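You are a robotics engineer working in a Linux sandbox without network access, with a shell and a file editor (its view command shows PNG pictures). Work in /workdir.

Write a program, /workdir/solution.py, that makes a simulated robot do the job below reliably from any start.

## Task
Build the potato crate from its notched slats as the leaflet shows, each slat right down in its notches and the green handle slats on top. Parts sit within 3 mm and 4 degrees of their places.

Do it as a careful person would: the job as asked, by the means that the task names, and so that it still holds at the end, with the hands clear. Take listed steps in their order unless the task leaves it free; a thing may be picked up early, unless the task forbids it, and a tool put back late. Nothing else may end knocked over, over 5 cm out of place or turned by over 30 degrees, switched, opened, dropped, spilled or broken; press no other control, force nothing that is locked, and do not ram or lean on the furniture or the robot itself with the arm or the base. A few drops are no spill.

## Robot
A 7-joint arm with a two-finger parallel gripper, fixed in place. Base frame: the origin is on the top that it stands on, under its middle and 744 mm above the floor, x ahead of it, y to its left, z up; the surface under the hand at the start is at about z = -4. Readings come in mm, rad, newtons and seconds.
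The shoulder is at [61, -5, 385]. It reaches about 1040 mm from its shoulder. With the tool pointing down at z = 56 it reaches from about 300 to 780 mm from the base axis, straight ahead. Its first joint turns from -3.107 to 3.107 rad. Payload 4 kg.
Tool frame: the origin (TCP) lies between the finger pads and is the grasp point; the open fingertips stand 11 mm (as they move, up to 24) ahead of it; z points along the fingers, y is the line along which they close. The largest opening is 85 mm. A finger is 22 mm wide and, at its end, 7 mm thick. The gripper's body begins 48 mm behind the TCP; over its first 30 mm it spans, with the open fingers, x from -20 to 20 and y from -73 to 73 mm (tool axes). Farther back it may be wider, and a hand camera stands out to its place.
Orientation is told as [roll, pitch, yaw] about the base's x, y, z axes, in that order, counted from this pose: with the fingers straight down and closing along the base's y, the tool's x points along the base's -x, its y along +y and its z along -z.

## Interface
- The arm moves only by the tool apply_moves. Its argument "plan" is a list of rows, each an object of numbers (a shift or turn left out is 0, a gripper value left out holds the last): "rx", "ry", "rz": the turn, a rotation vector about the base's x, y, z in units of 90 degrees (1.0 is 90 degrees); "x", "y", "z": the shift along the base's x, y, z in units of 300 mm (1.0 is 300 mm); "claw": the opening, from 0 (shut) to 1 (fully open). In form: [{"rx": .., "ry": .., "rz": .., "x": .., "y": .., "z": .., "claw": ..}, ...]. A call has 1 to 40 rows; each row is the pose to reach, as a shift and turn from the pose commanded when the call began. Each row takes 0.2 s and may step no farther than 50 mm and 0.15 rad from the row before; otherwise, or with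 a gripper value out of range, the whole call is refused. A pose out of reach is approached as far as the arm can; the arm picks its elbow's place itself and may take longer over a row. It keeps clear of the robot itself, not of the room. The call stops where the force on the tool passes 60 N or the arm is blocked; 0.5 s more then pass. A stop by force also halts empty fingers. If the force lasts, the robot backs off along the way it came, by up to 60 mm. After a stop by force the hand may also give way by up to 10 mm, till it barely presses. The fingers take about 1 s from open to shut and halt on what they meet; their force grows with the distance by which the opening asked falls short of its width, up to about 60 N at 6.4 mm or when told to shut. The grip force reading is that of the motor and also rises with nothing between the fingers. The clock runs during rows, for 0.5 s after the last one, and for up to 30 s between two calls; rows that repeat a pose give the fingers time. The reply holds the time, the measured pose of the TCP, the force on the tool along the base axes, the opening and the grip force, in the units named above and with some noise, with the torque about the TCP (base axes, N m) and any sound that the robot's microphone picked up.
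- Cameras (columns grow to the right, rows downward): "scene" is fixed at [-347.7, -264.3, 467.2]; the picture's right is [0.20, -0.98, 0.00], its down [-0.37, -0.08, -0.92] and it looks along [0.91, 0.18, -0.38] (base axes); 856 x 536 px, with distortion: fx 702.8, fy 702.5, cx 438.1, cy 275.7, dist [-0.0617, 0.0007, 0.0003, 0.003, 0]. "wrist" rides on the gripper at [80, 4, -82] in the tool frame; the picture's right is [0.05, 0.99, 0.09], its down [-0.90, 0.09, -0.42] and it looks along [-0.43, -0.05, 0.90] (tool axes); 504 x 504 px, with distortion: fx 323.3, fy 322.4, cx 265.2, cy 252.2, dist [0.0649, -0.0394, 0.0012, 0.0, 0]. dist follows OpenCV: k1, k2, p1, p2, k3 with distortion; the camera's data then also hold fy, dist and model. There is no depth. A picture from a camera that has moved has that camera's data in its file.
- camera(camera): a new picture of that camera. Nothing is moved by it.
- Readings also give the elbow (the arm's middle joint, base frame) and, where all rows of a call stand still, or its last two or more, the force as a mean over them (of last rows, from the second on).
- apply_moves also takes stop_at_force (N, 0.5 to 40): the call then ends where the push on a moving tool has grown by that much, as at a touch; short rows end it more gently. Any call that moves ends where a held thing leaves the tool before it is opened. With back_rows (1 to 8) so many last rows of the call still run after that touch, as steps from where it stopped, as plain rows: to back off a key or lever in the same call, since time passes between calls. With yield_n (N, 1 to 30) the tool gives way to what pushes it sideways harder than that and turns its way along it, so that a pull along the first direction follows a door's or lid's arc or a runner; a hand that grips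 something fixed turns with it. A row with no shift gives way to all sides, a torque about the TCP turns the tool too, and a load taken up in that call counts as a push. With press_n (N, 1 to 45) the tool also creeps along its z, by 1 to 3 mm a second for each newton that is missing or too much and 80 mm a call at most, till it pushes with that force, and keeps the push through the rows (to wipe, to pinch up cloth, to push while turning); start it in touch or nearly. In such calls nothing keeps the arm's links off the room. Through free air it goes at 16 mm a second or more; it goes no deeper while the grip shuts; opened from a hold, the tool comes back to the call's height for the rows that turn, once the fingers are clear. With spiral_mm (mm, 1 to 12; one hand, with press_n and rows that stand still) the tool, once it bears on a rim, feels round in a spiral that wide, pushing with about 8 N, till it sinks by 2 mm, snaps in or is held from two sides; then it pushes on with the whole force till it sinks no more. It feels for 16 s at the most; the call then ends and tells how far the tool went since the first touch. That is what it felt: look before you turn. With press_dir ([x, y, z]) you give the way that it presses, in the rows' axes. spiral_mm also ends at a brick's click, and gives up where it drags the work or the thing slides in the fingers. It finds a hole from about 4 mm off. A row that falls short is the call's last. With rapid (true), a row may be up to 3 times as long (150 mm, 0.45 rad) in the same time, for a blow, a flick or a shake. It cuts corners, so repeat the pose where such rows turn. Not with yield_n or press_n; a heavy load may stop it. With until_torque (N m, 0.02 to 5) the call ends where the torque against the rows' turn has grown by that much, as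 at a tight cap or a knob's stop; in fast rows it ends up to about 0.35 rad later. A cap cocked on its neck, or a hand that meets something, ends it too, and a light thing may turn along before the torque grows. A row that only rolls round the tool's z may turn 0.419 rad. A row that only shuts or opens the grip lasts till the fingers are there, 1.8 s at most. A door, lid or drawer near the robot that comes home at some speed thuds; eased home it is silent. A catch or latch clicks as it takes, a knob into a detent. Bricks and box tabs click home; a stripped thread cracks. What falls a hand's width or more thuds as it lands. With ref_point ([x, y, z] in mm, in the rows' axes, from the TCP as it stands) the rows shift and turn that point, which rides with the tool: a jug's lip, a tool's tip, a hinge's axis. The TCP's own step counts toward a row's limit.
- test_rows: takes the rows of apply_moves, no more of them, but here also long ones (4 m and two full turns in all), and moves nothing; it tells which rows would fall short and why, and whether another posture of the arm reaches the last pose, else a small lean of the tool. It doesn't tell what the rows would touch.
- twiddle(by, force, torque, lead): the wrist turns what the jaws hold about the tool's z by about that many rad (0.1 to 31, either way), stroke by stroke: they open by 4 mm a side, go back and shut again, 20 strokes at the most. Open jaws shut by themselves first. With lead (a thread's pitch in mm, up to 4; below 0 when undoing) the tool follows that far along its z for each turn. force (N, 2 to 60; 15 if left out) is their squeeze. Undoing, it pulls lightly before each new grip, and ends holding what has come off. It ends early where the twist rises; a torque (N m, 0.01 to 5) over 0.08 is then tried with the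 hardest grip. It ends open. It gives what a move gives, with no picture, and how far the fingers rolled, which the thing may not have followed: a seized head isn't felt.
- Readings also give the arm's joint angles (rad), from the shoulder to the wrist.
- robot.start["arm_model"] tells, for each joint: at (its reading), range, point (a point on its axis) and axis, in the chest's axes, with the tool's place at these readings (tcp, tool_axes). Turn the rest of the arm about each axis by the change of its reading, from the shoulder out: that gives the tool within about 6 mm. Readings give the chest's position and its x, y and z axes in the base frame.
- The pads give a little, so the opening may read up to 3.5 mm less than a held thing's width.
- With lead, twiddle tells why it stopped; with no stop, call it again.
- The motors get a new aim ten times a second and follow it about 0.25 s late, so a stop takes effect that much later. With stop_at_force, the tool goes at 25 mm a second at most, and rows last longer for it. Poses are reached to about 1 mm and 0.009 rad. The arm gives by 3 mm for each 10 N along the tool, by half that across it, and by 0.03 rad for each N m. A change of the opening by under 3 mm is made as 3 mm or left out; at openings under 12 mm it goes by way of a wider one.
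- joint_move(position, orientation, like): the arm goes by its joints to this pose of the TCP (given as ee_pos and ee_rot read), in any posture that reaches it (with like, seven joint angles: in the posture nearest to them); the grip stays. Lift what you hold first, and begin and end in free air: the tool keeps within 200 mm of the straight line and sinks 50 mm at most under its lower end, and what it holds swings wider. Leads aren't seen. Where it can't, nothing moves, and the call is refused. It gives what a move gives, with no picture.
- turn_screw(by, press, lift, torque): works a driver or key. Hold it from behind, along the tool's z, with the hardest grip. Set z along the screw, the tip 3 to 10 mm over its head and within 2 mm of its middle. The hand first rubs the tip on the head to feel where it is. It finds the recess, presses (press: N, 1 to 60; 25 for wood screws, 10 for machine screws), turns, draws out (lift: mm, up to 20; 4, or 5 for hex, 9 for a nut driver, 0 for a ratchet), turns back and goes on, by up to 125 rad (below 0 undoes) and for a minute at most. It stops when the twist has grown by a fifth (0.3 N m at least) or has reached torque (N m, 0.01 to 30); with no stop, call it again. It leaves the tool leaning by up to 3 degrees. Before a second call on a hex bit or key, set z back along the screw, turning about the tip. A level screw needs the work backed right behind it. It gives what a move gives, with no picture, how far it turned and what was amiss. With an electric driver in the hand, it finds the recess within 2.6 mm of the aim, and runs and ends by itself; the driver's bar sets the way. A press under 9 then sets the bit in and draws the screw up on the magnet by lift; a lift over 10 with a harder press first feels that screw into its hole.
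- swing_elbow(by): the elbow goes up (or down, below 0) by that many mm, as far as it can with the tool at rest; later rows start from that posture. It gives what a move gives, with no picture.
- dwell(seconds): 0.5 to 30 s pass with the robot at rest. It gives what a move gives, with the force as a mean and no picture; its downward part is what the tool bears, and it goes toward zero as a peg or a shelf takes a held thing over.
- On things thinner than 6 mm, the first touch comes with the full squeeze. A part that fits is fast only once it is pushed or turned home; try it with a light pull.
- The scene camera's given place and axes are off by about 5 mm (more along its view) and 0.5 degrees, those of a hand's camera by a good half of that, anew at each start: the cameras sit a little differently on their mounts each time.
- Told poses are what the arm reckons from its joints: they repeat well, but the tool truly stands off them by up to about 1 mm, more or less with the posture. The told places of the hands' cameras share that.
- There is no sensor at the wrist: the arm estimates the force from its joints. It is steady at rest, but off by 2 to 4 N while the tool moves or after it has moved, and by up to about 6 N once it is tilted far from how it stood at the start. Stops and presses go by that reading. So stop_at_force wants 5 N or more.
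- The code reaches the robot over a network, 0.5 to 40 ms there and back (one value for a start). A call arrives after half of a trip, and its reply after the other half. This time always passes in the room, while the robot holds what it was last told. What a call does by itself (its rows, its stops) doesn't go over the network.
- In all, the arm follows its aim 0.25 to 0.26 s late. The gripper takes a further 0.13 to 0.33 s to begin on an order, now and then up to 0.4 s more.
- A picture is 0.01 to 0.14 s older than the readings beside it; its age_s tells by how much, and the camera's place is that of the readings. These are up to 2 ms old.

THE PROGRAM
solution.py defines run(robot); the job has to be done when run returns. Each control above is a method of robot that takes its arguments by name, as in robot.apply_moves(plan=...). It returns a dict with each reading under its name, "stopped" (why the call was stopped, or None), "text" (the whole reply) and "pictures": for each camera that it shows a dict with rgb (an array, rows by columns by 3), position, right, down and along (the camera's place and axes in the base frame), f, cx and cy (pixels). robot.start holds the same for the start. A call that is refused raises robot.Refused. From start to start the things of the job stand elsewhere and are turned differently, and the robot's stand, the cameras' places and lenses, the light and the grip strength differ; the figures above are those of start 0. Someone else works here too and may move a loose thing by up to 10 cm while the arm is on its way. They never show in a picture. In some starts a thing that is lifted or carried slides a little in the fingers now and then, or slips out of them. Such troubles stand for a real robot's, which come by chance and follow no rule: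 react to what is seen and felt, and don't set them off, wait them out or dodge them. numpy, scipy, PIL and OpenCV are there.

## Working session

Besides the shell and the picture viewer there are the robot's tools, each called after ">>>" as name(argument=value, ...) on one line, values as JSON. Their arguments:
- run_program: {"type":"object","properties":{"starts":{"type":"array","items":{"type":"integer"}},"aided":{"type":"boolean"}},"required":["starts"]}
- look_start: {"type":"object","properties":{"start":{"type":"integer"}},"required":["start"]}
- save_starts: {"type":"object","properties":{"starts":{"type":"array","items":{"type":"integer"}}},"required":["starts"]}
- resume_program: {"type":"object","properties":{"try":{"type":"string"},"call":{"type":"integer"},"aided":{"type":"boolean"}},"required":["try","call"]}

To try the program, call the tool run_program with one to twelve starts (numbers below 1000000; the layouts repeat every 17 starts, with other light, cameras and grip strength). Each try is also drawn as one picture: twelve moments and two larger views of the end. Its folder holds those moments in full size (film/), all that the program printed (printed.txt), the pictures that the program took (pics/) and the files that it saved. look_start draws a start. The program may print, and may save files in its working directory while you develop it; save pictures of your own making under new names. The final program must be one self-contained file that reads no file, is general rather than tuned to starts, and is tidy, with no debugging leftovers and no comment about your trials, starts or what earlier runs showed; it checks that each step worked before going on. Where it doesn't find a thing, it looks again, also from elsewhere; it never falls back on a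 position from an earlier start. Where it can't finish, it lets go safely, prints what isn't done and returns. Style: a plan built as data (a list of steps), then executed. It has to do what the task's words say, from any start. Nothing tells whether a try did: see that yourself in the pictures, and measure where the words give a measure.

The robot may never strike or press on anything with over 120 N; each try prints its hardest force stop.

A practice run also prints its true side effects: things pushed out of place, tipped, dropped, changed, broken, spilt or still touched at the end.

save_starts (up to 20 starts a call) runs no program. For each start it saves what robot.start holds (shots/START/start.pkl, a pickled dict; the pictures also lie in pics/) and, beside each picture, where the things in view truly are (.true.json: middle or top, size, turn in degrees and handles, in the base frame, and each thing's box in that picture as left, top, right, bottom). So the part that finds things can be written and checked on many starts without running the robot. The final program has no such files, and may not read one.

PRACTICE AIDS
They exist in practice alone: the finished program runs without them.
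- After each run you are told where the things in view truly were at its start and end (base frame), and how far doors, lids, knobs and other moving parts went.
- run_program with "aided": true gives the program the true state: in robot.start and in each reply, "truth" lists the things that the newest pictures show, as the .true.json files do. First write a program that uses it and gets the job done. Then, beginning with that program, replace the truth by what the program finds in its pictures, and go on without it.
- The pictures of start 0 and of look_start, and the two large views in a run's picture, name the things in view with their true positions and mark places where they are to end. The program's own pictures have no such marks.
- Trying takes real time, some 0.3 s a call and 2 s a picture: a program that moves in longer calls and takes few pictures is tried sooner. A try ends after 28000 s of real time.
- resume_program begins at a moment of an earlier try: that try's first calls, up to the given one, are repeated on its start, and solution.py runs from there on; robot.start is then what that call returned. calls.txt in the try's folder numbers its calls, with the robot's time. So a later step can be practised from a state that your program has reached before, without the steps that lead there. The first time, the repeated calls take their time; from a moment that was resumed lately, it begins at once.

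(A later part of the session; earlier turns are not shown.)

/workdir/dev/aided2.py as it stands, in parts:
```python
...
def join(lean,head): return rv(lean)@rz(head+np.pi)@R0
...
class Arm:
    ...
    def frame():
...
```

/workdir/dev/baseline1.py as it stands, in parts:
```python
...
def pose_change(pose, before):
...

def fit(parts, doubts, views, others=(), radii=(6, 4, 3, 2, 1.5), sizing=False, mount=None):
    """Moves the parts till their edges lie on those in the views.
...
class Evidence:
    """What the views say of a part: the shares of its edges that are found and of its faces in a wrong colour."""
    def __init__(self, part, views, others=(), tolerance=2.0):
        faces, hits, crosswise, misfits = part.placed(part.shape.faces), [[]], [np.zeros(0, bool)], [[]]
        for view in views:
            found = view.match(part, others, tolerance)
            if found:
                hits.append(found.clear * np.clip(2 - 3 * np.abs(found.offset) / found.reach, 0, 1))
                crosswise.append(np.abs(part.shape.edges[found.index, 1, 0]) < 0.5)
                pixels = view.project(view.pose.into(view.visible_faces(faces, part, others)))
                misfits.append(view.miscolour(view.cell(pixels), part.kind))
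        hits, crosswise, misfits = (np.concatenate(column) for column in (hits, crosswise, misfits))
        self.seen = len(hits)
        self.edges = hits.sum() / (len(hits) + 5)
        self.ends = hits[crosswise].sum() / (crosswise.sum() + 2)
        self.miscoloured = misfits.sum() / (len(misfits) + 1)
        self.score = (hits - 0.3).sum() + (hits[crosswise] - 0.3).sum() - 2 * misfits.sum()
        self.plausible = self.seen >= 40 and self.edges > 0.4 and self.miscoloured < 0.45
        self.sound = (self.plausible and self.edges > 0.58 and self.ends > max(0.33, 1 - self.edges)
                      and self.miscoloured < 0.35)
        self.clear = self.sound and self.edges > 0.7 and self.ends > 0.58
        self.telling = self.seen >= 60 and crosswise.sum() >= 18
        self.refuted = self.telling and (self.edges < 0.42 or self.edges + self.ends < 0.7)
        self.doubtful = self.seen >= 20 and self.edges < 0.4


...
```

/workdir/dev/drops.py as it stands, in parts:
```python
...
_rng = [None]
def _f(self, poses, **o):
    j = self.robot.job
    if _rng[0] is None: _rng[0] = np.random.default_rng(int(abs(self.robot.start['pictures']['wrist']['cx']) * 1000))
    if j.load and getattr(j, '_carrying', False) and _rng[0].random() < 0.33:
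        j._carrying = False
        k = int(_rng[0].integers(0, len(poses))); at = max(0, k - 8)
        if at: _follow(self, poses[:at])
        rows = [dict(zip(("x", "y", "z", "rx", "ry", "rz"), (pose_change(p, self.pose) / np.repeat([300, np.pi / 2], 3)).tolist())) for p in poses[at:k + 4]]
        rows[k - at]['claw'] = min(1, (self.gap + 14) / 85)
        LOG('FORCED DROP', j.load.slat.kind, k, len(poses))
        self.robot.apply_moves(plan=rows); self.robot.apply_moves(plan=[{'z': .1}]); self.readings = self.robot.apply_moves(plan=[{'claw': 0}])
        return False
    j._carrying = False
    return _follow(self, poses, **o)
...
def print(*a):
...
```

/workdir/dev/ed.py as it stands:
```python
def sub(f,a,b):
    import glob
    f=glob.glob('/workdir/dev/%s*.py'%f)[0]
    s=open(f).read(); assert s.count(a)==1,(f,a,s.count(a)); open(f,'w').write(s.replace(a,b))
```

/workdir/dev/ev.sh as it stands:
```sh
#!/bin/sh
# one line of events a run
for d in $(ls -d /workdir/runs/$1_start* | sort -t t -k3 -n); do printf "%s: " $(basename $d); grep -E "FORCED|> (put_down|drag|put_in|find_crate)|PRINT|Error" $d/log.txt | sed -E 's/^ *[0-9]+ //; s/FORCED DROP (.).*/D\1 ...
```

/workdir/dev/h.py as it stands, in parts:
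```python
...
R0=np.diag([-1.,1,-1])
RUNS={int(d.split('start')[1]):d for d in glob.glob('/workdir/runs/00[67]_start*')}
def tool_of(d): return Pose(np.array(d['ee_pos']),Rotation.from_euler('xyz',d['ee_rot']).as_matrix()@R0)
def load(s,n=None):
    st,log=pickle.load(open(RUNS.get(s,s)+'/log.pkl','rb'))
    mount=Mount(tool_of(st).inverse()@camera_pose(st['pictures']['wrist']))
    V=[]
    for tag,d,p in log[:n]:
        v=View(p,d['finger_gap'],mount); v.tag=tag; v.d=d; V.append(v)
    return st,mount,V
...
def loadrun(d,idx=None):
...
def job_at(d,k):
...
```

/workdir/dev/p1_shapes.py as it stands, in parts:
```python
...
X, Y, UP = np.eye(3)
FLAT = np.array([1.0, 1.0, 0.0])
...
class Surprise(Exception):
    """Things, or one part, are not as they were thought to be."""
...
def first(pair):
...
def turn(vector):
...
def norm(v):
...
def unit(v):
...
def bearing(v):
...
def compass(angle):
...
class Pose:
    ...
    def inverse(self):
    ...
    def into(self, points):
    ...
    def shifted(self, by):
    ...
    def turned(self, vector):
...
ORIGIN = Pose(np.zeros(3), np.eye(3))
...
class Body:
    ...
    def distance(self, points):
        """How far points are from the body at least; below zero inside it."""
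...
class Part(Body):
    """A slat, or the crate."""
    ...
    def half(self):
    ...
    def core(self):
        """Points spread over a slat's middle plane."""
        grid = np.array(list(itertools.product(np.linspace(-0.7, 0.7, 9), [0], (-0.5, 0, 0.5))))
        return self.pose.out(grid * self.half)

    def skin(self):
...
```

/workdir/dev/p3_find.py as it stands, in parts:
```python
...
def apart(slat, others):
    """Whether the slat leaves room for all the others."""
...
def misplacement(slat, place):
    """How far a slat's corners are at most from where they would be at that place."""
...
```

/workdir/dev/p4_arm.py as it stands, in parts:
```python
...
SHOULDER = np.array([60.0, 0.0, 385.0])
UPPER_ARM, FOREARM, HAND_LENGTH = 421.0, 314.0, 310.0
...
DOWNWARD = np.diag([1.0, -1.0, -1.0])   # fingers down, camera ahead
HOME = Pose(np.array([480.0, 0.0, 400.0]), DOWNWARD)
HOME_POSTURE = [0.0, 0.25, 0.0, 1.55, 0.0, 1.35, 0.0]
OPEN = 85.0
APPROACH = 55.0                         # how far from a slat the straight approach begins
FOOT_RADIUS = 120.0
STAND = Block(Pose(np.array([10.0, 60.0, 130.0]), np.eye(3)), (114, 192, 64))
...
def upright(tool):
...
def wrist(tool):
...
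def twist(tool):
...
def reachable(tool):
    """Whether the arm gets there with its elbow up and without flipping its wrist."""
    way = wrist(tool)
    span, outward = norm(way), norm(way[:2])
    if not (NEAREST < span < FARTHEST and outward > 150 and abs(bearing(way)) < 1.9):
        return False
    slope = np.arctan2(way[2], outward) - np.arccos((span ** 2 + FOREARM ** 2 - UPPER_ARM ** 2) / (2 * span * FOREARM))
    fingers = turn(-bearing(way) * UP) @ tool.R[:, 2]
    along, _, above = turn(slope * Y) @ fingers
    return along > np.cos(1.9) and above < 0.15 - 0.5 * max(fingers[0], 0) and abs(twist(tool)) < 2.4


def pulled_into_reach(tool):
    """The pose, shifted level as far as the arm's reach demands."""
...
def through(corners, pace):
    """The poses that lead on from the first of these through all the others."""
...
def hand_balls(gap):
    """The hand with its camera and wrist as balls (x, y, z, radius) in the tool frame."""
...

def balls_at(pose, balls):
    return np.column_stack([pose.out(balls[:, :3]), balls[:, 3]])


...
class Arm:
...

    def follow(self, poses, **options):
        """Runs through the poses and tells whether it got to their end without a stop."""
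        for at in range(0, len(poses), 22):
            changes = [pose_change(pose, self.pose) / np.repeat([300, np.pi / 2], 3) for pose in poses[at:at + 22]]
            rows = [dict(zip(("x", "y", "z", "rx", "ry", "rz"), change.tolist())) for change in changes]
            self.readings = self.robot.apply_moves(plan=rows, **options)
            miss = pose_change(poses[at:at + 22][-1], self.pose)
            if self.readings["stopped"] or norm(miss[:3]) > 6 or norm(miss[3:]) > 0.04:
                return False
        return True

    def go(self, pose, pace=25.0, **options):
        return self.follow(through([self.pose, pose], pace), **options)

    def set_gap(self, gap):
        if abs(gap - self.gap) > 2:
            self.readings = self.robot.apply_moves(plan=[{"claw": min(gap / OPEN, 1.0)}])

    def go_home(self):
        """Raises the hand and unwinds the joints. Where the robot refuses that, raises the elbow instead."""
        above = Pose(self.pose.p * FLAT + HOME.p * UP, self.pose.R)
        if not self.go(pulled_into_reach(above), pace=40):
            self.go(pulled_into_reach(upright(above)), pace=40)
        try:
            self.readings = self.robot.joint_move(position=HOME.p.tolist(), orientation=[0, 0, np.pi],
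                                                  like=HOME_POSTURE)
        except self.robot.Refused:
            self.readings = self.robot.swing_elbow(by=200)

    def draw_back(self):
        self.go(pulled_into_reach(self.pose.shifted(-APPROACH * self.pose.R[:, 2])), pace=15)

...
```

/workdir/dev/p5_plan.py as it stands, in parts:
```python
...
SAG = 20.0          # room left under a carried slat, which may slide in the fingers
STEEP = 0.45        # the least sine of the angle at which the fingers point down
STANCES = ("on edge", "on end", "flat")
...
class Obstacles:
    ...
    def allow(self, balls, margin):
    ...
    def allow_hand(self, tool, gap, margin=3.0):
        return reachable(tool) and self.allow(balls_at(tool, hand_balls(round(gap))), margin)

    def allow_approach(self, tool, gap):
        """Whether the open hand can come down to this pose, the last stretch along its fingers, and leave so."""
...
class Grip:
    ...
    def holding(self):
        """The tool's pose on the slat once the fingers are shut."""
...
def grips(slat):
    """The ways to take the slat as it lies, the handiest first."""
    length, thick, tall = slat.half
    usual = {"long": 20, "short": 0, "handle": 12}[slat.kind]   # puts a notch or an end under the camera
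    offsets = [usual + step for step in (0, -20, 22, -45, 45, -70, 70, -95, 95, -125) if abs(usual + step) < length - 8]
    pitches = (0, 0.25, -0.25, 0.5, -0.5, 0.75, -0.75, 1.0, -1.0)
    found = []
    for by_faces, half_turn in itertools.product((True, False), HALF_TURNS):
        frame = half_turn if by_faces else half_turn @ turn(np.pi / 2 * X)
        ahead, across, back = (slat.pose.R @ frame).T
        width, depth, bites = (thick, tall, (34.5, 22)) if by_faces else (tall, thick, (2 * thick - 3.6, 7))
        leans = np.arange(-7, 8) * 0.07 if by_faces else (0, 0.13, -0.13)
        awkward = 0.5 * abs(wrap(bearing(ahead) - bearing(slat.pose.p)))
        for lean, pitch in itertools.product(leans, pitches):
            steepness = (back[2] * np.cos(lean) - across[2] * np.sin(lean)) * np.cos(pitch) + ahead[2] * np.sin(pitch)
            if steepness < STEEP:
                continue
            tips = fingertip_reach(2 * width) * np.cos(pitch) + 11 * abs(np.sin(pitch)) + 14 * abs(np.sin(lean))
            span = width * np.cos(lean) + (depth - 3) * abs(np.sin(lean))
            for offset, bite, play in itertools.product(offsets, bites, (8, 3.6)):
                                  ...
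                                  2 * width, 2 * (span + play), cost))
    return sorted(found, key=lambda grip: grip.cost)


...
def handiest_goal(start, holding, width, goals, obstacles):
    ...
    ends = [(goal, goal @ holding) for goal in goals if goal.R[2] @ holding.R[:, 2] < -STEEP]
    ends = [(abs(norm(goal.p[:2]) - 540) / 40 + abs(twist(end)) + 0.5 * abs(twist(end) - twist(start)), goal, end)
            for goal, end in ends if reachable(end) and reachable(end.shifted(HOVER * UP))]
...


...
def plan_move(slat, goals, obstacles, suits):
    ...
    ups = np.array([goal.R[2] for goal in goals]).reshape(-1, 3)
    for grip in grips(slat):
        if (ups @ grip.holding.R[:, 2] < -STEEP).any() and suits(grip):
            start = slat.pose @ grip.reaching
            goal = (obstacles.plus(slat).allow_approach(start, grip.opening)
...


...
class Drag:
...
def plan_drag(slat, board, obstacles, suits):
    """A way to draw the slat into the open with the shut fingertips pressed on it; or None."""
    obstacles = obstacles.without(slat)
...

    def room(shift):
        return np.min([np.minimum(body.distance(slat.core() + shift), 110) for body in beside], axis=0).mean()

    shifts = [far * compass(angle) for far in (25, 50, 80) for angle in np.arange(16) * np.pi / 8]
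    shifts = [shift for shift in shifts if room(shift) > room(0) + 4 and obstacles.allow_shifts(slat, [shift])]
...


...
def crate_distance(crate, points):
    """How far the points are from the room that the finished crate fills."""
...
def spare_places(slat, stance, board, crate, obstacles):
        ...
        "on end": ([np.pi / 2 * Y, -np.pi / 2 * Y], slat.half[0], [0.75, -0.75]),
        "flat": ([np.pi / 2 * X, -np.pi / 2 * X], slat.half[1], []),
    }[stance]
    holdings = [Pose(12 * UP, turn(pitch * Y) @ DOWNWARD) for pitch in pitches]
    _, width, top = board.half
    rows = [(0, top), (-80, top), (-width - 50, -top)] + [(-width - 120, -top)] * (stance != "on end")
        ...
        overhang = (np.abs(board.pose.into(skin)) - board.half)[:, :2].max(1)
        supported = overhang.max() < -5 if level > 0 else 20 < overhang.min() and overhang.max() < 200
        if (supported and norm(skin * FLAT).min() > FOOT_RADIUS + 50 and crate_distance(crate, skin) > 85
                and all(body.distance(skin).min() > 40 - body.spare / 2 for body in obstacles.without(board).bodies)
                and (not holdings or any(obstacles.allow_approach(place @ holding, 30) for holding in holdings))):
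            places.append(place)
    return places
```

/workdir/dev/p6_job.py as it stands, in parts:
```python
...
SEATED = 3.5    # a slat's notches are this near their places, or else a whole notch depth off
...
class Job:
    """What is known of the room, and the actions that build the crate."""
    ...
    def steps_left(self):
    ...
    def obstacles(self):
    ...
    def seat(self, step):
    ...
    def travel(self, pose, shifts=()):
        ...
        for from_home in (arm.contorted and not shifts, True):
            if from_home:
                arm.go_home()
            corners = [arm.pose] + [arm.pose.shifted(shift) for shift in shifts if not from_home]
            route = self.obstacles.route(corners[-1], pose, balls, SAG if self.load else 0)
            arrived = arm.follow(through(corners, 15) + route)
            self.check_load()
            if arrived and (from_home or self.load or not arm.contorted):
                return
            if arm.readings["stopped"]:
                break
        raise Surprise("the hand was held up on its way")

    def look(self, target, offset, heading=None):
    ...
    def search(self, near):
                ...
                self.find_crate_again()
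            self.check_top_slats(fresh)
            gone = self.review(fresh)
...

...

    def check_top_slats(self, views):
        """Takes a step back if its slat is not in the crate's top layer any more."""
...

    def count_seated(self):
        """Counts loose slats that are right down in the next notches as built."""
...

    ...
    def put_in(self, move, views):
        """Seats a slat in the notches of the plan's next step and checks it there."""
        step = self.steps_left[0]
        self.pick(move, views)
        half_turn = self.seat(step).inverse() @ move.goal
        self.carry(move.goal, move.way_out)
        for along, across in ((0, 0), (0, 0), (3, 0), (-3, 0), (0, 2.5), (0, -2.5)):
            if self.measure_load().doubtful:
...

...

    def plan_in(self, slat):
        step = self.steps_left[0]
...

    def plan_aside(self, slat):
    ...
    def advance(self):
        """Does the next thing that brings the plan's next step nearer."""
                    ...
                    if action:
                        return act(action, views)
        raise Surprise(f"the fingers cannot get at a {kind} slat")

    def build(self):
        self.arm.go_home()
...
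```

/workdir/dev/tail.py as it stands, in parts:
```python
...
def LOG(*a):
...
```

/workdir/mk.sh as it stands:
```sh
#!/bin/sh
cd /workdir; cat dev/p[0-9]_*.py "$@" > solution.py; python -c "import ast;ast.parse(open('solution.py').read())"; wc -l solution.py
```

View /tmp/m.png

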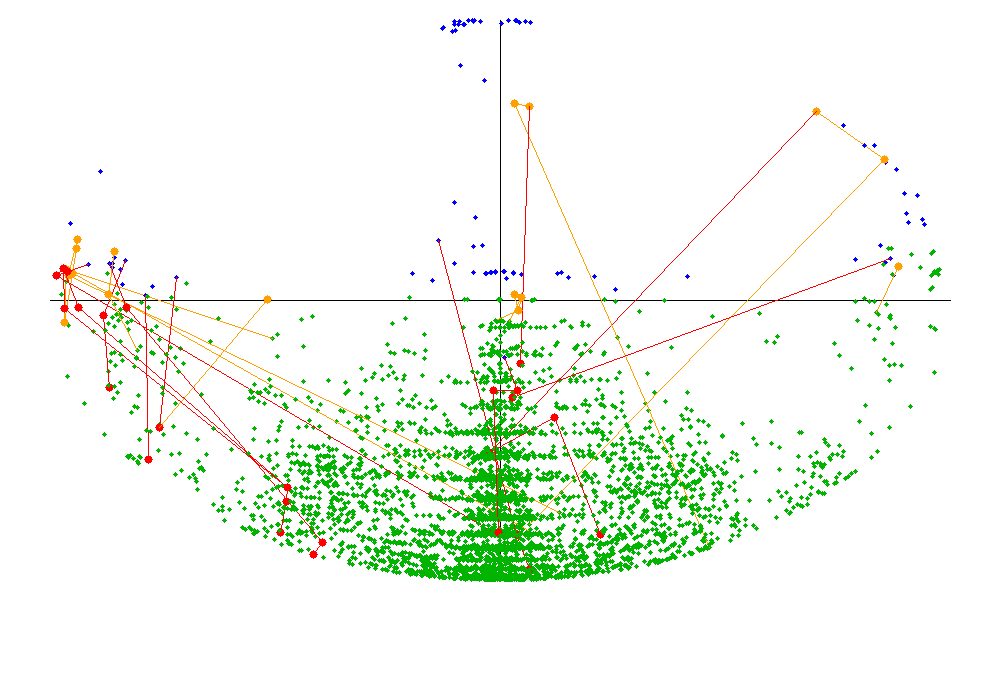

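```bash
cd /workdir && cat > /tmp/e.py <<'E'
exec(open('/workdir/dev/ed.py').read())
sub('p4','''    fingers = turn(-bearing(way) * UP) @ tool.R[:, 2]
    along, _, above = turn(slope * Y) @ fingers
    return along > np.cos(1.9) and above < 0.15 - 0.5 * max(fingers[0], 0) and abs(twist(tool)) < 2.4
''','''    along, aside, above = turn(slope * Y) @ turn(-bearing(way) * UP) @ tool.R[:, 2]     # in the forearm's axes
    return along > np.cos(1.9) and (abs(aside) < 0.2 or above < 0.15 - 0.3 * abs(aside)) and abs(twist(tool)) < 2.4
''')
sub('p4','''def balls_at(''','''def forearm_balls(tool):
    """The forearm as balls in the base frame. The elbow tends to swing out to where the hand leans."""
    way = wrist(tool)
    along = (way @ way + UPPER_ARM ** 2 - FOREARM ** 2) / (2 * norm(way))
    elbow = along * unit(way) + np.sqrt(UPPER_ARM ** 2 - along ** 2) * unit(np.cross(way, np.cross(way, tool.R[:, 2])))
    return np.linspace([*SHOULDER + way, 55], [*SHOULDER + elbow, 75], 5)


def balls_at(''')
sub('p5','''        return reachable(tool) and self.allow(balls_at(tool, hand_balls(round(gap))), margin)''',
'''        return reachable(tool) and self.allow(np.vstack([balls_at(tool, hand_balls(round(gap))), forearm_balls(tool)]),
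                                              margin)''')
s=open('/workdir/dev/p4_arm.py').read()
a=s.index('    def follow('); b=s.index('    def go(')
s=s[:a]+'''    def follow(self, poses, **options):
        """Runs through the poses and tells whether it got to their end without a stop."""
        for at in range(0, len(poses), ROWS):
            stretch = through([self.pose, poses[at]], 45) + poses[at + 1:at + ROWS]
            changes = [pose_change(pose, self.pose) / np.repeat([300, np.pi / 2], 3) for pose in stretch]
            rows = [dict(zip(("x", "y", "z", "rx", "ry", "rz"), change.tolist())) for change in changes]
            try:
                self.readings = self.robot.apply_moves(plan=rows, **options)
            except self.robot.Refused:
                return False
            miss = pose_change(stretch[-1], self.pose)
            if self.readings["stopped"] or norm(miss[:3]) > 6 or norm(miss[3:]) > 0.04:
                return False
        return True

    def retrace(self, poses):
        """Goes back through those of these poses that the hand has passed."""
        passed = np.argmin([norm(pose_change(pose, self.pose) * np.repeat([1, 300], 3)) for pose in poses])
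        self.follow(poses[passed::-1])

'''+s[b:]
a=s.index('    def go_home('); b=s.index('    def draw_back(')
s=s[:a]+'''    def raise_elbow(self):
        """Swings the elbow back up if it has drifted aside."""
        if abs((self.readings["elbow"] - SHOULDER) @ compass(bearing(wrist(self.pose)) + np.pi / 2)) > 100:
            with suppress(self.robot.Refused):
                self.readings = self.robot.swing_elbow(by=200)

    def go_home(self):
        """Raises the hand and unwinds the joints, which the robot may refuse with a load."""
        raised = self.pose.shifted(np.clip(HOME.p[2] - self.pose.p[2], 0, 160) * UP)
        above = upright(Pose(raised.p * FLAT + HOME.p * UP, raised.R))
        for pose in (raised, above):
            self.go(pulled_into_reach(pose), pace=40)
        self.raise_elbow()
        with suppress(self.robot.Refused):
            self.readings = self.robot.joint_move(position=HOME.p.tolist(), orientation=[0, 0, np.pi],
                                                  like=HOME_POSTURE)

'''+s[b:]
open('/workdir/dev/p4_arm.py','w').write(s)
sub('p4','''OPEN = 85.0
''','''OPEN = 85.0
ROWS = 22                               # keeps the turn of one call under half a circle
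''')
sub('p5','STEEP = 0.45 ','STEEP = 0.15 ')
sub('p5','''    for grip in grips(slat):
        if (ups @ grip.holding.R[:, 2] < -STEEP).any() and suits(grip):
''','''    endings = [(-(ups @ grip.holding.R[:, 2]).min(initial=0), grip) for grip in grips(slat)]
    for steepness, grip in sorted(endings, key=lambda ending: ending[1].cost - 6 * ending[0]):
        if steepness > STEEP and suits(grip):
''')
sub('p5','''    """The ways to take the slat as it lies, the handiest first."""''','''    """The ways to take the slat as it lies."""''')
sub('p5','''    return sorted(found, key=lambda grip: grip.cost)''','''    return found''')
sub('p5','''slat.half[1], []),
    }[stance]
    holdings = [Pose(12 * UP, turn(pitch * Y) @ DOWNWARD) for pitch in pitches]
''','''slat.half[1], [0.6, -0.6]),
    }[stance]
''')
sub('p5','''                and (not holdings or any(obstacles.allow_approach(place @ holding, 30) for holding in holdings))):
''','''                and any(obstacles.allow_approach(place @ holding, 30) for holding in holdings)
                and misplacement(slat, place) > 40):
''')
sub('p5','''        supported = overhang''','''        side = turn(-tilt * X)
        holdings = (Pose(18 * side[:, 2], side @ turn(pitch * Y) @ DOWNWARD) for pitch in pitches)
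        supported = overhang''')
sub('p6','''            if from_home:
                arm.go_home()
            corners = [arm.pose] + [arm.pose.shifted(shift) for shift in shifts if not from_home]
            route = self.obstacles.route(corners[-1], pose, balls, SAG if self.load else 0)
            arrived = arm.follow(through(corners, 15) + route)
''','''            if from_home:
                arm.go_home()
            elif not shifts and arm.pose.R[2, 2] < -0.85:
                arm.raise_elbow()
            corners = [arm.pose] + [arm.pose.shifted(shift) for shift in shifts if not from_home]
            route = through(corners, 15) + self.obstacles.route(corners[-1], pose, balls, SAG if self.load else 0)
            arrived = arm.follow(route)
''')
sub('p6','''            if arm.readings["stopped"]:
                break
''','''            if arm.readings["stopped"]:
                arm.retrace(route)
                break
''')
sub('p1','[0], (-0.5, 0, 0.5))))','[0], (-0.35, 0, 0.35))))')
s=open('/workdir/dev/p6_job.py').read()
a=s.index('    def check_top_slats('); b=s.index('    def count_seated(')
s=s[:a]+'''    def check_seats(self, views):
        """Takes back a step of the top layer whose slat is not seated, and looks for missing slats in the next seats."""
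        crate = self.crate
        top = [step for step in crate.steps if step[1] == crate.steps[-1][1]]
        for step in top + [step for step in self.steps_left if step[1] == self.steps_left[0][1]]:
            rest = replace(crate, steps=tuple(other for other in crate.steps if other != step))
            slat = Part(step[0], self.seat(step), crate.scale)
            fit([slat], [(3, 3, 3, 0.05, 0.05, 0.05)], views, [rest] + self.loose)
            evidence = Evidence(slat, views, [rest] + self.loose)
            if step in top:
                if evidence.refuted or (evidence.certain and misplacement(slat, self.seat(step)) > SEATED + 2):
                    crate.steps = rest.steps
            elif evidence.certain and slat.kind in self.missing and apart(slat, self.loose):
                self.loose.append(slat)

'''+s[b:]
s=s.replace('check_top_slats','check_seats')
open('/workdir/dev/p6_job.py','w').write(s)
sub('p2','''        self.refuted =''','''        self.certain = self.sound and self.telling and self.seen >= 160
        self.refuted =''')
sub('p6','''        step = self.steps_left[0]
        column = np.concatenate([replace(slat, pose=self.seat(step).shifted(rise * UP)).skin() for rise in (0, 40, 80)])
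        if slat.kind != step[0] or any(other.distance(column).min() < 2 for other in self.loose if other is not slat):
            return None
''','''        step = self.steps_left[0]
        if slat.kind != step[0] or any(self.blocks_seat(other) for other in self.loose if other is not slat):
            return None
''')
sub('p6','''    def plan_in(self''','''    def blocks_seat(self, slat):
        step = self.steps_left[0]
        seated = Part(step[0], self.seat(step), slat.scale).skin()
        return any(slat.distance(seated + rise * UP).min() < 2 for rise in (0, 40, 80))

    def plan_in(self''')
sub('p6','''                        return act(action, views)
''','''                        return act(action, views)
            if any(map(self.blocks_seat, slats)):
                raise Surprise("the fingers cannot get at a slat on the crate", next(filter(self.blocks_seat, slats)))
''')
E
python /tmp/e.py; cat > /tmp/a.py <<'E'
exec(open('/workdir/dev/h.py').read())
j=job_at('022_start25',729); s=j.loose[0]
for i in range(4):
    t=time.time(); m=j.plan_in(s); print('in',m and m.grip)
    if m: break
    m=j.plan_aside(s); s.pose=m.goal; print(m.grip,s,time.time()-t)
j=job_at('022_start23',125); V=list(loadrun('022_start23',range(125,129)).values())
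j.check_seats(V); print(len(j.crate.steps),j.loose)
j.crate.steps=j.crate.steps[:4]+j.crate.steps[5:]; j.check_seats(V); j.count_seated(); print(len(j.crate.steps),j.loose)
E
OMP_NUM_THREADS=1 python /tmp/a.py
```

```text
in None
faces0 lean0.00 pitch-0.75 tcp[12.  0. 18.] open75 cost3.1 handle[ 349.1 -161.5  100. ] yaw174.9 up[-1. -0. -0.] 1.1593523025512695
in None
faces1 lean0.00 pitch-0.75 tcp[12.  0. 21.] open31 cost4.6 handle[ 451.  -325.5   27.8] yaw-36.9 up[-0. -0.  1.] 0.5179316997528076
in faces1 lean0.00 pitch0.00 tcp[12.  0. 20.] open31 cost0.0
6 [handle[299.2 177.3  34.4] yaw53.8 up[-0. -0.  1.], long[ 350.  -195.6    2.7] yaw-67.9 up[0. 1. 0.], handle[ 574.8 -404.4    2.4] yaw143.7 up[ 0.  1. -0.]]
6 [handle[299.2 177.3  34.4] yaw53.8 up[-0. -0.  1.], long[ 350.  -195.6    2.7] yaw-67.9 up[0. 1. 0.], handle[ 574.8 -404.4    2.4] yaw143.7 up[ 0.  1. -0.]]
```

```bash
cd /workdir && cat > dev/t13.py <<'E'
exec(open('/workdir/dev/h.py').read())
rng=np.random.default_rng(int(sys.argv[1])); T0=time.time(); stats=Counter()
runs=[d[14:] for d in sorted(glob.glob('/workdir/runs/01[02]_*'))]
S={}
for d in runs:
    st,log=pickle.load(open('/workdir/runs/'+d+'/log.pkl','rb'))
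    S[d]=[(k,s['load'][0]) for k,(s,r,p) in enumerate(log) if s['load']]
while time.time()-T0<float(sys.argv[2]):
    d=runs[rng.integers(len(runs))]; k,kind=S[d][rng.integers(len(S[d]))]; j=job_at(d,k)
    if kind!=j.steps_left[0][0]: continue
    mode=rng.choice(['flat','flat','flat','edge','inside','top'])
    for _ in range(3000):
        R=turn(rng.uniform(0,7)*UP)@turn(X*(rng.choice([0,np.pi]) if mode=='edge' else rng.choice([1,-1])*np.pi/2))
        s=Part(kind,ORIGIN,j.crate.scale); h=s.half[2 if mode=='edge' else 1]
        if mode in('inside','top'):
            top=(28*(j.crate.steps[-1][1] if j.crate.steps else 0)+44)
            s.pose=j.crate.pose@Pose(np.array([*rng.uniform(-50,50,2),h+j.crate.scale*(12.5 if mode=='inside' else top)]),R)
        else:
            p=np.array([rng.uniform(-430,430),rng.uniform(-260,130),0.]); on=(abs(p)<j.board.half).all()
            s.pose=j.board.pose@Pose(p+UP*(h+(5.75 if on else -5.75)),R)
        if all(b.distance(s.skin()).min()>-1 and b.distance(s.core()).min()>3 for b in j.obstacles.bodies) and norm(s.skin()*FLAT).min()>130 and (mode!='top' or j.crate.distance(s.skin()).min()<2): break
    else: continue
    j.loose.append(s); seq=[]; n0=len(j.crate.steps); desc=f'{d} {k} {mode} {kind} steps{n0} r{norm(s.pose.p[:2]):.0f} {j.board.pose.into(s.pose.p).round()} rel{np.degrees(bearing(j.board.pose.R.T@s.pose.R[:,0])):.0f} dc{crate_distance(j.crate,s.skin()):.0f}'
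    j.examine=lambda s:[]
    def put_in(m,v): seq.append('in' if m.slat is s else 'IN'); j.loose.remove(m.slat); j.crate.steps+=(j.steps_left[0],); j.tried=[]
    def aside(m,v): j.tried.append(m.slat.pose@m.grip.reaching); m.slat.pose=m.goal; a=['end','flat','edge'][abs(m.goal.R[2]).argmax()]; seq.append(a if m.slat is s else a.upper())
    def drag(m,v): j.tried.append(m.tool); m.slat.pose=m.slat.pose.shifted(m.shift); seq.append('drag')
    j.put_in,j.put_aside,j.drag=put_in,aside,drag; t=time.time()
    try:
        while s in j.loose and len(seq)<12: j.advance()
    except Surprise as e: seq.append(str(e))
    ok=s not in j.loose; stats[mode,ok]+=1
    if not ok or len([x for x in seq if x!='IN'])>4: print('OK  ' if ok else 'FAIL',desc,' '.join(seq),'%.0fs'%(time.time()-t),flush=True)
print(sorted((str(a),b,c) for (a,b),c in stats.items()))
E
export OMP_NUM_THREADS=1; python dev/t13.py 1 420 > /tmp/o1 2>&1 & python dev/t13.py 2 420 > /tmp/o2 2>&1; wait; cat /tmp/o1 /tmp/o2
```

```text
OK   012_start11 41 inside short steps5 r581 [-7. 33. 26.] rel170 dc-28 drag drag drag drag end edge in 38s
OK   012_start8 41 inside short steps5 r531 [-30.  18.  27.] rel-176 dc-28 drag drag end edge in 15s
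FAIL 010_start5 19 flat short steps0 r287 [-200. -150.   13.] rel-129 dc-1 EDGE END drag IN IN drag IN IN IN the fingers cannot get at a short slat 48s
OK   012_start16 36 inside short steps4 r550 [-32.  23.  26.] rel11 dc-28 drag drag EDGE drag end IN edge in 39s
FAIL 012_start14 66 flat handle steps8 r907 [ 401. -105.   13.] rel106 dc206 IN the fingers cannot get at a handle slat 2s
OK   012_start15 36 inside short steps4 r546 [17. 12. 25.] rel-174 dc-26 drag drag drag drag EDGE drag end IN edge in 38s
OK   012_start17 29 inside long steps2 r578 [-26.  22.  26.] rel12 dc-27 drag drag EDGE drag end IN IN IN IN edge in 59s
OK   010_start2 39 inside short steps4 r563 [45. 22. 25.] rel174 dc-26 drag drag drag EDGE END drag end IN in 40s
[('edge', True, 8), ('flat', False, 2), ('flat', True, 21), ('inside', True, 6), ('top', True, 8)]
FAIL 012_start10 78 inside handle steps9 r505 [55. 35. 25.] rel-171 dc-25 the fingers cannot get at a handle slat 6s
OK   012_start12 46 inside long steps6 r590 [-41.  34.  26.] rel165 dc-27 drag drag drag drag EDGE drag end IN edge in 41s
FAIL 012_start9 31 inside long steps3 r489 [39. -3. 24.] rel-2 dc-25 drag drag EDGE drag EDGE drag end IN IN IN IN edge 81s
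OK   012_start11 46 inside long steps6 r534 [-37.  -6.  26.] rel-177 dc-28 drag drag end IN edge in 17s
OK   012_start16 46 inside long steps6 r609 [42. 19. 27.] rel-21 dc-28 drag drag drag drag EDGE drag end IN edge in 45s
OK   012_start12 41 inside short steps5 r555 [ 9. 49. 26.] rel-8 dc-27 drag drag drag end edge in 20s
FAIL 012_start11 56 inside handle steps8 r626 [46. 34. 26.] rel19 dc-28 IN the fingers cannot get at a handle slat 9s
FAIL 012_start12 26 inside long steps2 r544 [-5.  3. 26.] rel1 dc-27 drag EDGE drag EDGE drag drag drag END drag end IN IN 108s
[('edge', True, 11), ('flat', True, 14), ('inside', False, 4), ('inside', True, 7), ('top', True, 4)]
```

```bash
cd /workdir && cat > /tmp/e.py <<'E'
exec(open('/workdir/dev/ed.py').read())
sub('p5','''    def room(shift):
        return np.min([np.minimum(body.distance(slat.core() + shift), 110) for body in beside], axis=0).mean()
''','''    def room(shift):
        free = np.min([np.minimum(body.distance(slat.core() + shift), 110) for body in beside], axis=0).mean()
        return free - max(abs(norm((slat.pose.p + shift) * FLAT) - HANDY) - 140, 0)
''')
sub('p5','for far in (25, 50, 80) for angle','for far in (25, 50, 80, 125) for angle')
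sub('p5','A way to draw the slat into the open with','A way to draw the slat into the open, or into easy reach, with')
sub('p5','abs(norm(goal.p[:2]) - 540)','abs(norm(goal.p[:2]) - HANDY)')
sub('p5','''STEEP =''','''HANDY = 540.0       # the distance from the base at which the arm works best
STEEP =''')
E
python /tmp/e.py; sed -i "s/rng.choice(\['flat','flat','flat','edge','inside','top'\])/rng.choice(sys.argv[3:])/" dev/t13.py; export OMP_NUM_THREADS=1; python dev/t13.py 3 500 flat > /tmp/o1 2>&1 & python dev/t13.py 4 500 flat flat edge top > /tmp/o2 2>&1; wait; cat /tmp/o1 /tmp/o2
```

```text
OK   010_start5 29 flat long steps2 r886 [ 424. -256.    2.] rel75 dc296 IN IN IN IN IN drag drag end edge in 14s
OK   012_start14 56 flat long steps6 r190 [-388. -104.   13.] rel-7 dc111 IN EDGE drag end edge in 27s
[('flat', True, 95)]
[('edge', True, 29), ('flat', True, 58), ('top', True, 35)]
```

```bash
cd /workdir && python - <<'E'
s=open('dev/drops.py').read()
s=s.replace("_rng[0].random() < 0.33:","_rng[0].random() < 0.36 and len(_rng) < 8:\n        _rng.append(0)")
s+='''
_pick = Job.pick
def _pk(self, move, views):
    r = _rng[0]
    if r.random() < 0.12:
        part = move.slat if r.random() < 0.6 else self.crate
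        for _ in range(200):
            d = r.uniform(8, 100) * compass(r.uniform(0, 7)); new = part.pose.shifted(d).turned(r.uniform(-.25, .25) * UP)
            if all(o.distance(replace(part, pose=new).skin()).min() > 3 for o in self.parts if o is not part):
                LOG('PRINT', 'Looking again: FAKE %s %.0f.' % (part.kind, norm(d)))
                if part is self.crate and norm(move.goal.p - self.seat(self.steps_left[0]).p) < 1: move.goal = new @ part.pose.inverse() @ move.goal
                part.pose = new; views = []
                break
    return _pick(self, move, views)
Job.pick = _pk
'''
open('dev/drops.py','w').write(s)
E
./mk.sh dev/tail.py dev/drops.py
```

```text
1781 solution.py
```

>>> run_program(starts=[29,30,31,32,33,35], aided=true)

```text
start 29: the program ran to its end; ended at 1029 s after 625 calls; force stops 0; side effects: none; picture: runs/023_start29/film.png
truly, at the start (base frame, mm): slatted bottom middle [549.0, 2.0, 28.0], turned -149.0 degrees; short slat middle [818.0, 163.0, 28.0], turned -59.0 degrees; short slat middle [780.0, 140.0, 28.0], turned -59.0 degrees; long slat middle [214.0, -194.0, 28.0], turned -80.0 degrees; long slat middle [300.0, -115.0, 28.0], turned -59.0 degrees; short slat middle [742.0, 117.0, 28.0], turned -59.0 degrees; short slat middle [703.0, 94.0, 28.0], turned -59.0 degrees; long slat middle [338.0, -92.0, 28.0], turned -59.0 degrees; long slat middle [377.0, -69.0, 28.0], turned -59.0 degrees; handle slat middle [857.0, 186.0, 35.0], turned -59.0 degrees; handle slat middle [482.0, 114.0, 35.0], turned -149.0 degrees
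truly, at the end (base frame, mm): slatted bottom middle [551.0, 3.0, 28.0], turned -149.0 degrees; short slat middle [645.0, 58.0, 114.0], turned -59.0 degrees; short slat middle [645.0, 58.0, 57.0], turned -59.0 degrees; long slat middle [512.0, 66.0, 143.0], turned 31.0 degrees; long slat middle [588.0, -61.0, 143.0], turned 31.0 degrees; short slat middle [456.0, -53.0, 114.0], turned -59.0 degrees; short slat middle [456.0, -54.0, 57.0], turned -59.0 degrees; long slat middle [513.0, 66.0, 86.0], turned 31.0 degrees; long slat middle [588.0, -61.0, 86.0], turned 31.0 degrees; handle slat middle [456.0, -53.0, 178.0], turned 121.0 degrees; handle slat middle [644.0, 59.0, 178.0], turned 121.0 degrees; crate parts board middle [535.0, 26.0, 0.0], turned -149.0 degrees; leaflet middle [678.0, -201.0, 127.0], turned -150.0 degrees
The crate is built.

start 30: the program ran to its end; ended at 763 s after 452 calls; force stops 0; side effects: none; picture: runs/023_start30/film.png
truly, at the start (base frame, mm): slatted bottom middle [522.0, 135.0, 33.0], turned -130.0 degrees; short slat middle [731.0, 380.0, 33.0], turned -40.0 degrees; short slat middle [701.0, 345.0, 33.0], turned -40.0 degrees; long slat middle [274.0, -133.0, 33.0], turned 107.0 degrees; long slat middle [319.0, -61.0, 33.0], turned -40.0 degrees; short slat middle [671.0, 310.0, 33.0], turned -40.0 degrees; short slat middle [642.0, 275.0, 33.0], turned -40.0 degrees; long slat middle [349.0, -26.0, 33.0], turned -40.0 degrees; long slat middle [378.0, 8.0, 33.0], turned -40.0 degrees; handle slat middle [761.0, 415.0, 39.0], turned -40.0 degrees; handle slat middle [423.0, 219.0, 39.0], turned -130.0 degrees; crate parts board middle [501.0, 153.0, 5.0], turned -130.0 degrees; leaflet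 middle [661.0, -72.0, 131.0], turned -129.0 degrees
truly, at the end (base frame, mm): slatted bottom middle [523.0, 135.0, 33.0], turned -130.0 degrees; short slat middle [593.0, 218.0, 118.0], turned -40.0 degrees; short slat middle [454.0, 53.0, 118.0], turned -40.0 degrees; long slat middle [468.0, 183.0, 146.0], turned -130.0 degrees; long slat middle [468.0, 182.0, 89.0], turned 50.0 degrees; short slat middle [593.0, 217.0, 61.0], turned -40.0 degrees; short slat middle [453.0, 52.0, 61.0], turned -40.0 degrees; long slat middle [579.0, 89.0, 146.0], turned -130.0 degrees; long slat middle [579.0, 88.0, 89.0], turned 50.0 degrees; handle slat middle [454.0, 53.0, 180.0], turned -40.0 degrees; handle slat middle [593.0, 218.0, 180.0], turned -40.0 degrees; leaflet middle [661.0, -72.0, 131.0], turned -129.0 degrees; crate parts board middle [501.0, 153.0, 5.0], turned -130.0 degrees
The crate is built.

start 31: the program ran to its end; ended at 335 s after 202 calls; force stops 0; side effects: none; picture: runs/023_start31/film.png
truly, at the start (base frame, mm): slatted bottom middle [573.0, -37.0, 35.0], turned -34.0 degrees; short slat middle [300.0, 119.0, 35.0], turned 61.0 degrees; short slat middle [348.0, 115.0, 35.0], turned 56.0 degrees; long slat middle [823.0, -240.0, 35.0], turned 56.0 degrees; long slat middle [786.0, -214.0, 35.0], turned 56.0 degrees; short slat middle [385.0, 90.0, 35.0], turned 56.0 degrees; short slat middle [422.0, 65.0, 35.0], turned 56.0 degrees; long slat middle [749.0, -189.0, 35.0], turned 56.0 degrees; long slat middle [711.0, -164.0, 35.0], turned 56.0 degrees; handle slat middle [273.0, 166.0, 41.0], turned 56.0 degrees; handle slat middle [500.0, -145.0, 41.0], turned -34.0 degrees; leaflet middle [699.0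, 180.0, 132.0], turned -35.0 degrees; crate parts board middle [557.0, -60.0, 5.0], turned -34.0 degrees
truly, at the end (base frame, mm): slatted bottom middle [574.0, -37.0, 35.0], turned -34.0 degrees; short slat middle [480.0, 26.0, 124.0], turned 56.0 degrees; short slat middle [668.0, -100.0, 124.0], turned 56.0 degrees; long slat middle [825.0, -241.0, 35.0], turned 57.0 degrees; long slat middle [800.0, -216.0, 19.0], turned 56.0 degrees; short slat middle [480.0, 26.0, 64.0], turned 56.0 degrees; short slat middle [668.0, -100.0, 64.0], turned 56.0 degrees; long slat middle [532.0, -100.0, 94.0], turned 146.0 degrees; long slat middle [616.0, 27.0, 94.0], turned -34.0 degrees; handle slat middle [273.0, 166.0, 41.0], turned 56.0 degrees; handle slat middle [500.0, -145.0, 41.0], turned -34.0 degrees; crate parts board middle [557.0, -60.0, 5.0], turned -34.0 degrees; leaflet middle [699.0, 180.0, 132.0], turned -35.0 degrees
Stopped: row 1 steps farther than a row can; nothing moved. Not done: long slat of layer 4, long slat of layer 4, handle slat of layer 5, handle slat of layer 5.

start 32: the program ran to its end; ended at 1166 s after 719 calls; force stops 0; side effects: none; picture: runs/023_start32/film.png
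truly, at the start (base frame, mm): slatted bottom middle [553.0, -17.0, 23.0], turned -147.0 degrees; short slat middle [815.0, 153.0, 23.0], turned -57.0 degrees; short slat middle [778.0, 129.0, 23.0], turned -57.0 degrees; long slat middle [192.0, -167.0, 23.0], turned 122.0 degrees; long slat middle [309.0, -140.0, 23.0], turned -57.0 degrees; short slat middle [740.0, 104.0, 23.0], turned -57.0 degrees; short slat middle [703.0, 80.0, 23.0], turned -57.0 degrees; long slat middle [346.0, -116.0, 23.0], turned -57.0 degrees; long slat middle [384.0, -92.0, 23.0], turned -57.0 degrees; handle slat middle [852.0, 177.0, 29.0], turned -57.0 degrees; handle slat middle [480.0, 96.0, 29.0], turned -147.0 degrees; leaflet middle [663.0, -232.0, 123.0], turned -147.0 degrees; crate parts board middle [538.0, 8.0, -4.0], turned -147.0 degrees
truly, at the end (base frame, mm): slatted bottom middle [552.0, -18.0, 23.0], turned -147.0 degrees; short slat middle [640.0, 39.0, 105.0], turned -57.0 degrees; short slat middle [466.0, -75.0, 105.0], turned -57.0 degrees; long slat middle [514.0, 40.0, 78.0], turned -147.0 degrees; long slat middle [591.0, -77.0, 132.0], turned -147.0 degrees; short slat middle [640.0, 38.0, 51.0], turned -57.0 degrees; short slat middle [465.0, -75.0, 51.0], turned -57.0 degrees; long slat middle [515.0, 40.0, 132.0], turned -147.0 degrees; long slat middle [591.0, -77.0, 78.0], turned 33.0 degrees; handle slat middle [640.0, 38.0, 166.0], turned -57.0 degrees; handle slat middle [466.0, -76.0, 166.0], turned 123.0 degrees; crate parts board middle [538.0, 8.0, -4.0], turned -147.0 degrees; leaflet middle [663.0, -232.0, 123.0], turned -147.0 degrees
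The crate is built.

start 33: the program ran to its end; ended at 869 s after 520 calls; force stops 0; side effects: crate slat10 was dropped, not set down; picture: runs/023_start33/film.png
truly, at the start (base frame, mm): slatted bottom middle [578.0, 17.0, 33.0], turned -34.0 degrees; short slat middle [325.0, 188.0, 33.0], turned 56.0 degrees; short slat middle [361.0, 164.0, 33.0], turned 56.0 degrees; long slat middle [821.0, -270.0, 33.0], turned -124.0 degrees; long slat middle [818.0, -160.0, 33.0], turned -131.0 degrees; short slat middle [397.0, 139.0, 33.0], turned 56.0 degrees; short slat middle [433.0, 115.0, 33.0], turned 56.0 degrees; long slat middle [748.0, -130.0, 33.0], turned 56.0 degrees; long slat middle [677.0, -161.0, 33.0], turned 59.0 degrees; handle slat middle [289.0, 212.0, 40.0], turned 56.0 degrees; handle slat middle [505.0, -91.0, 40.0], turned -34.0 degrees; crate parts board middle [563.0, -6.0, 5.0], turned -34.0 degrees; leaflet middle [718.0, 213.0, 132.0], turned -34.0 degrees
truly, at the end (base frame, mm): slatted bottom middle [579.0, 18.0, 33.0], turned -34.0 degrees; short slat middle [487.0, 80.0, 121.0], turned 56.0 degrees; short slat middle [672.0, -43.0, 121.0], turned 56.0 degrees; long slat middle [538.0, -44.0, 150.0], turned -34.0 degrees; long slat middle [622.0, 81.0, 150.0], turned 146.0 degrees; short slat middle [486.0, 80.0, 62.0], turned 56.0 degrees; short slat middle [672.0, -44.0, 62.0], turned 56.0 degrees; long slat middle [537.0, -44.0, 92.0], turned -34.0 degrees; long slat middle [621.0, 80.0, 92.0], turned -34.0 degrees; handle slat middle [487.0, 80.0, 185.0], turned 56.0 degrees; handle slat middle [673.0, -44.0, 185.0], turned 56.0 degrees; crate parts board middle [563.0, -6.0, 5.0], turned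 -34.0 degrees; leaflet middle [718.0, 213.0, 132.0], turned -34.0 degrees
The crate is built.

start 35: the program ran to its end; ended at 735 s after 449 calls; force stops 0; side effects: none; picture: runs/023_start35/film.png
truly, at the start (base frame, mm): slatted bottom middle [510.0, 15.0, 24.0], turned -36.0 degrees; short slat middle [259.0, 199.0, 24.0], turned 54.0 degrees; short slat middle [303.0, 178.0, 24.0], turned 46.0 degrees; long slat middle [722.0, -277.0, 24.0], turned -126.0 degrees; long slat middle [710.0, -207.0, 24.0], turned -124.0 degrees; short slat middle [331.0, 147.0, 24.0], turned 54.0 degrees; short slat middle [366.0, 121.0, 24.0], turned 54.0 degrees; long slat middle [676.0, -142.0, 24.0], turned 54.0 degrees; long slat middle [641.0, -116.0, 24.0], turned 54.0 degrees; handle slat middle [223.0, 226.0, 30.0], turned 54.0 degrees; handle slat middle [432.0, -91.0, 30.0], turned -36.0 degrees
truly, at the end (base frame, mm): slatted bottom middle [511.0, 18.0, 24.0], turned -36.0 degrees; short slat middle [597.0, -45.0, 107.0], turned 54.0 degrees; short slat middle [425.0, 81.0, 107.0], turned 54.0 degrees; long slat middle [469.0, -40.0, 135.0], turned 144.0 degrees; long slat middle [553.0, 76.0, 135.0], turned 144.0 degrees; short slat middle [425.0, 81.0, 52.0], turned 54.0 degrees; short slat middle [596.0, -45.0, 52.0], turned 54.0 degrees; long slat middle [469.0, -40.0, 80.0], turned -36.0 degrees; long slat middle [553.0, 76.0, 80.0], turned -36.0 degrees; handle slat middle [597.0, -44.0, 169.0], turned 54.0 degrees; handle slat middle [425.0, 81.0, 169.0], turned -126.0 degrees; crate parts board middle [493.0, -8.0, -4.0], turned -36.0 degrees; leaflet middle [664.0, 214.0, 123.0], turned -38.0 degrees
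The crate is built.
```

```bash
cd /workdir; dev/ev.sh 023; python dev/chk.py 023
```

```text
023_start29: i Ds s i [FAKE short 34] [the slat has moved] i [FAKE short 65] [the slat has moved] i [FAKE crate 40] [the crate has moved] aside16 > find_crate_again i Ds s [FAKE short 94] [the hand was held up on its way] aside16 i Ds s 4xi [FAKE short 56] [the slat has moved] 4xi [FAKE long 57] [the hand was held up on its way] i Dl s 2xi [FAKE handle 73] [the slat has moved] i Dh s aside92 Dh s aside92 i Dh s i aside22 i The crate is built. 

023_start30: 3xi Dl s i Dl s aside131 3xi Ds s i Ds s 2xi [FAKE long 30] [the slat has moved] 2xi Dh s i aside95 aside26 i [FAKE handle 15] [the slat has moved] i The crate is built. 

023_start31: i Ds s 7xi Dl Stopped: row 1 steps farther than a row can; nothing moved. Not done: long slat of layer 4, long slat of layer 4, handle slat of layer 5, handle slat of layer 5. 

023_start32: i [FAKE short 13] [the slat has moved] 2xi s i [FAKE short 31] [the slat has moved] 2xi Dl s 2xi Dl s aside117 i s aside117 Dl s aside117 s [FAKE long 21] [the slat has moved] aside117 [a part (long) is not where it was] 2xi s i [FAKE short 97] [the slat has moved] i Ds s 2xi aside11 i aside117 aside11 Dl [a part (long) is not where it was] i [FAKE long 46] [the slat has moved] i Dl s 3xi Dh s i The crate is built. 

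023_start33: i Ds s 5xi Ds s aside22 i Ds s i [FAKE crate 50] [the crate has moved] aside22 Ds > find_crate_again i Ds s aside99 Ds s aside99 i [FAKE crate 24] Ds s > find_crate_again aside22 i aside22 5xi The crate is built. 

023_start35: i Ds s i Ds s 2xi [FAKE short 39] [the slat has moved] 4xi Ds s aside12 4xi Dl s 2xi Dh s aside86 i aside18 i The crate is built. 

023_start29 moved [2. 1.] L1x2[-0.5 -1. ] L2x2[-0.5 -0.5] L3x2[-0.5 -0.5] L4x2[-1.  -0.5] L5x2[-1.  0.] maxdz 0.5
023_start30 moved [1. 0.] L1x2[ 0.  -0.5] L2x2[0.5 0. ] L3x2[0.5 0.5] L4x2[0.5 1. ] L5x2[0.5 0.5] maxdz 0.7
023_start31 moved [1. 0.] L0x4[ 21.5 -71.2] L1x2[0. 0.] L2x2[0.  0.5] L3x2[0. 0.] maxdz 0.7
023_start32 moved [-1. -1.] L1x2[ 0.5 -0.5] L2x2[ 0.5 -0.5] L3x2[1. 0.] L4x2[ 1.  -0.5] L5x2[ 1. -1.] maxdz 0.9
023_start33 moved [1. 1.] L1x2[0. 0.] L2x2[0. 0.] L3x2[0.5 0.5] L4x2[1.  0.5] L5x2[1. 0.] maxdz 0.6
023_start35 moved [1. 3.] L1x2[-0.5  0. ] L2x2[0. 0.] L3x2[0. 0.] L4x2[0. 0.] L5x2[0.  0.5] maxdz 0.4
```

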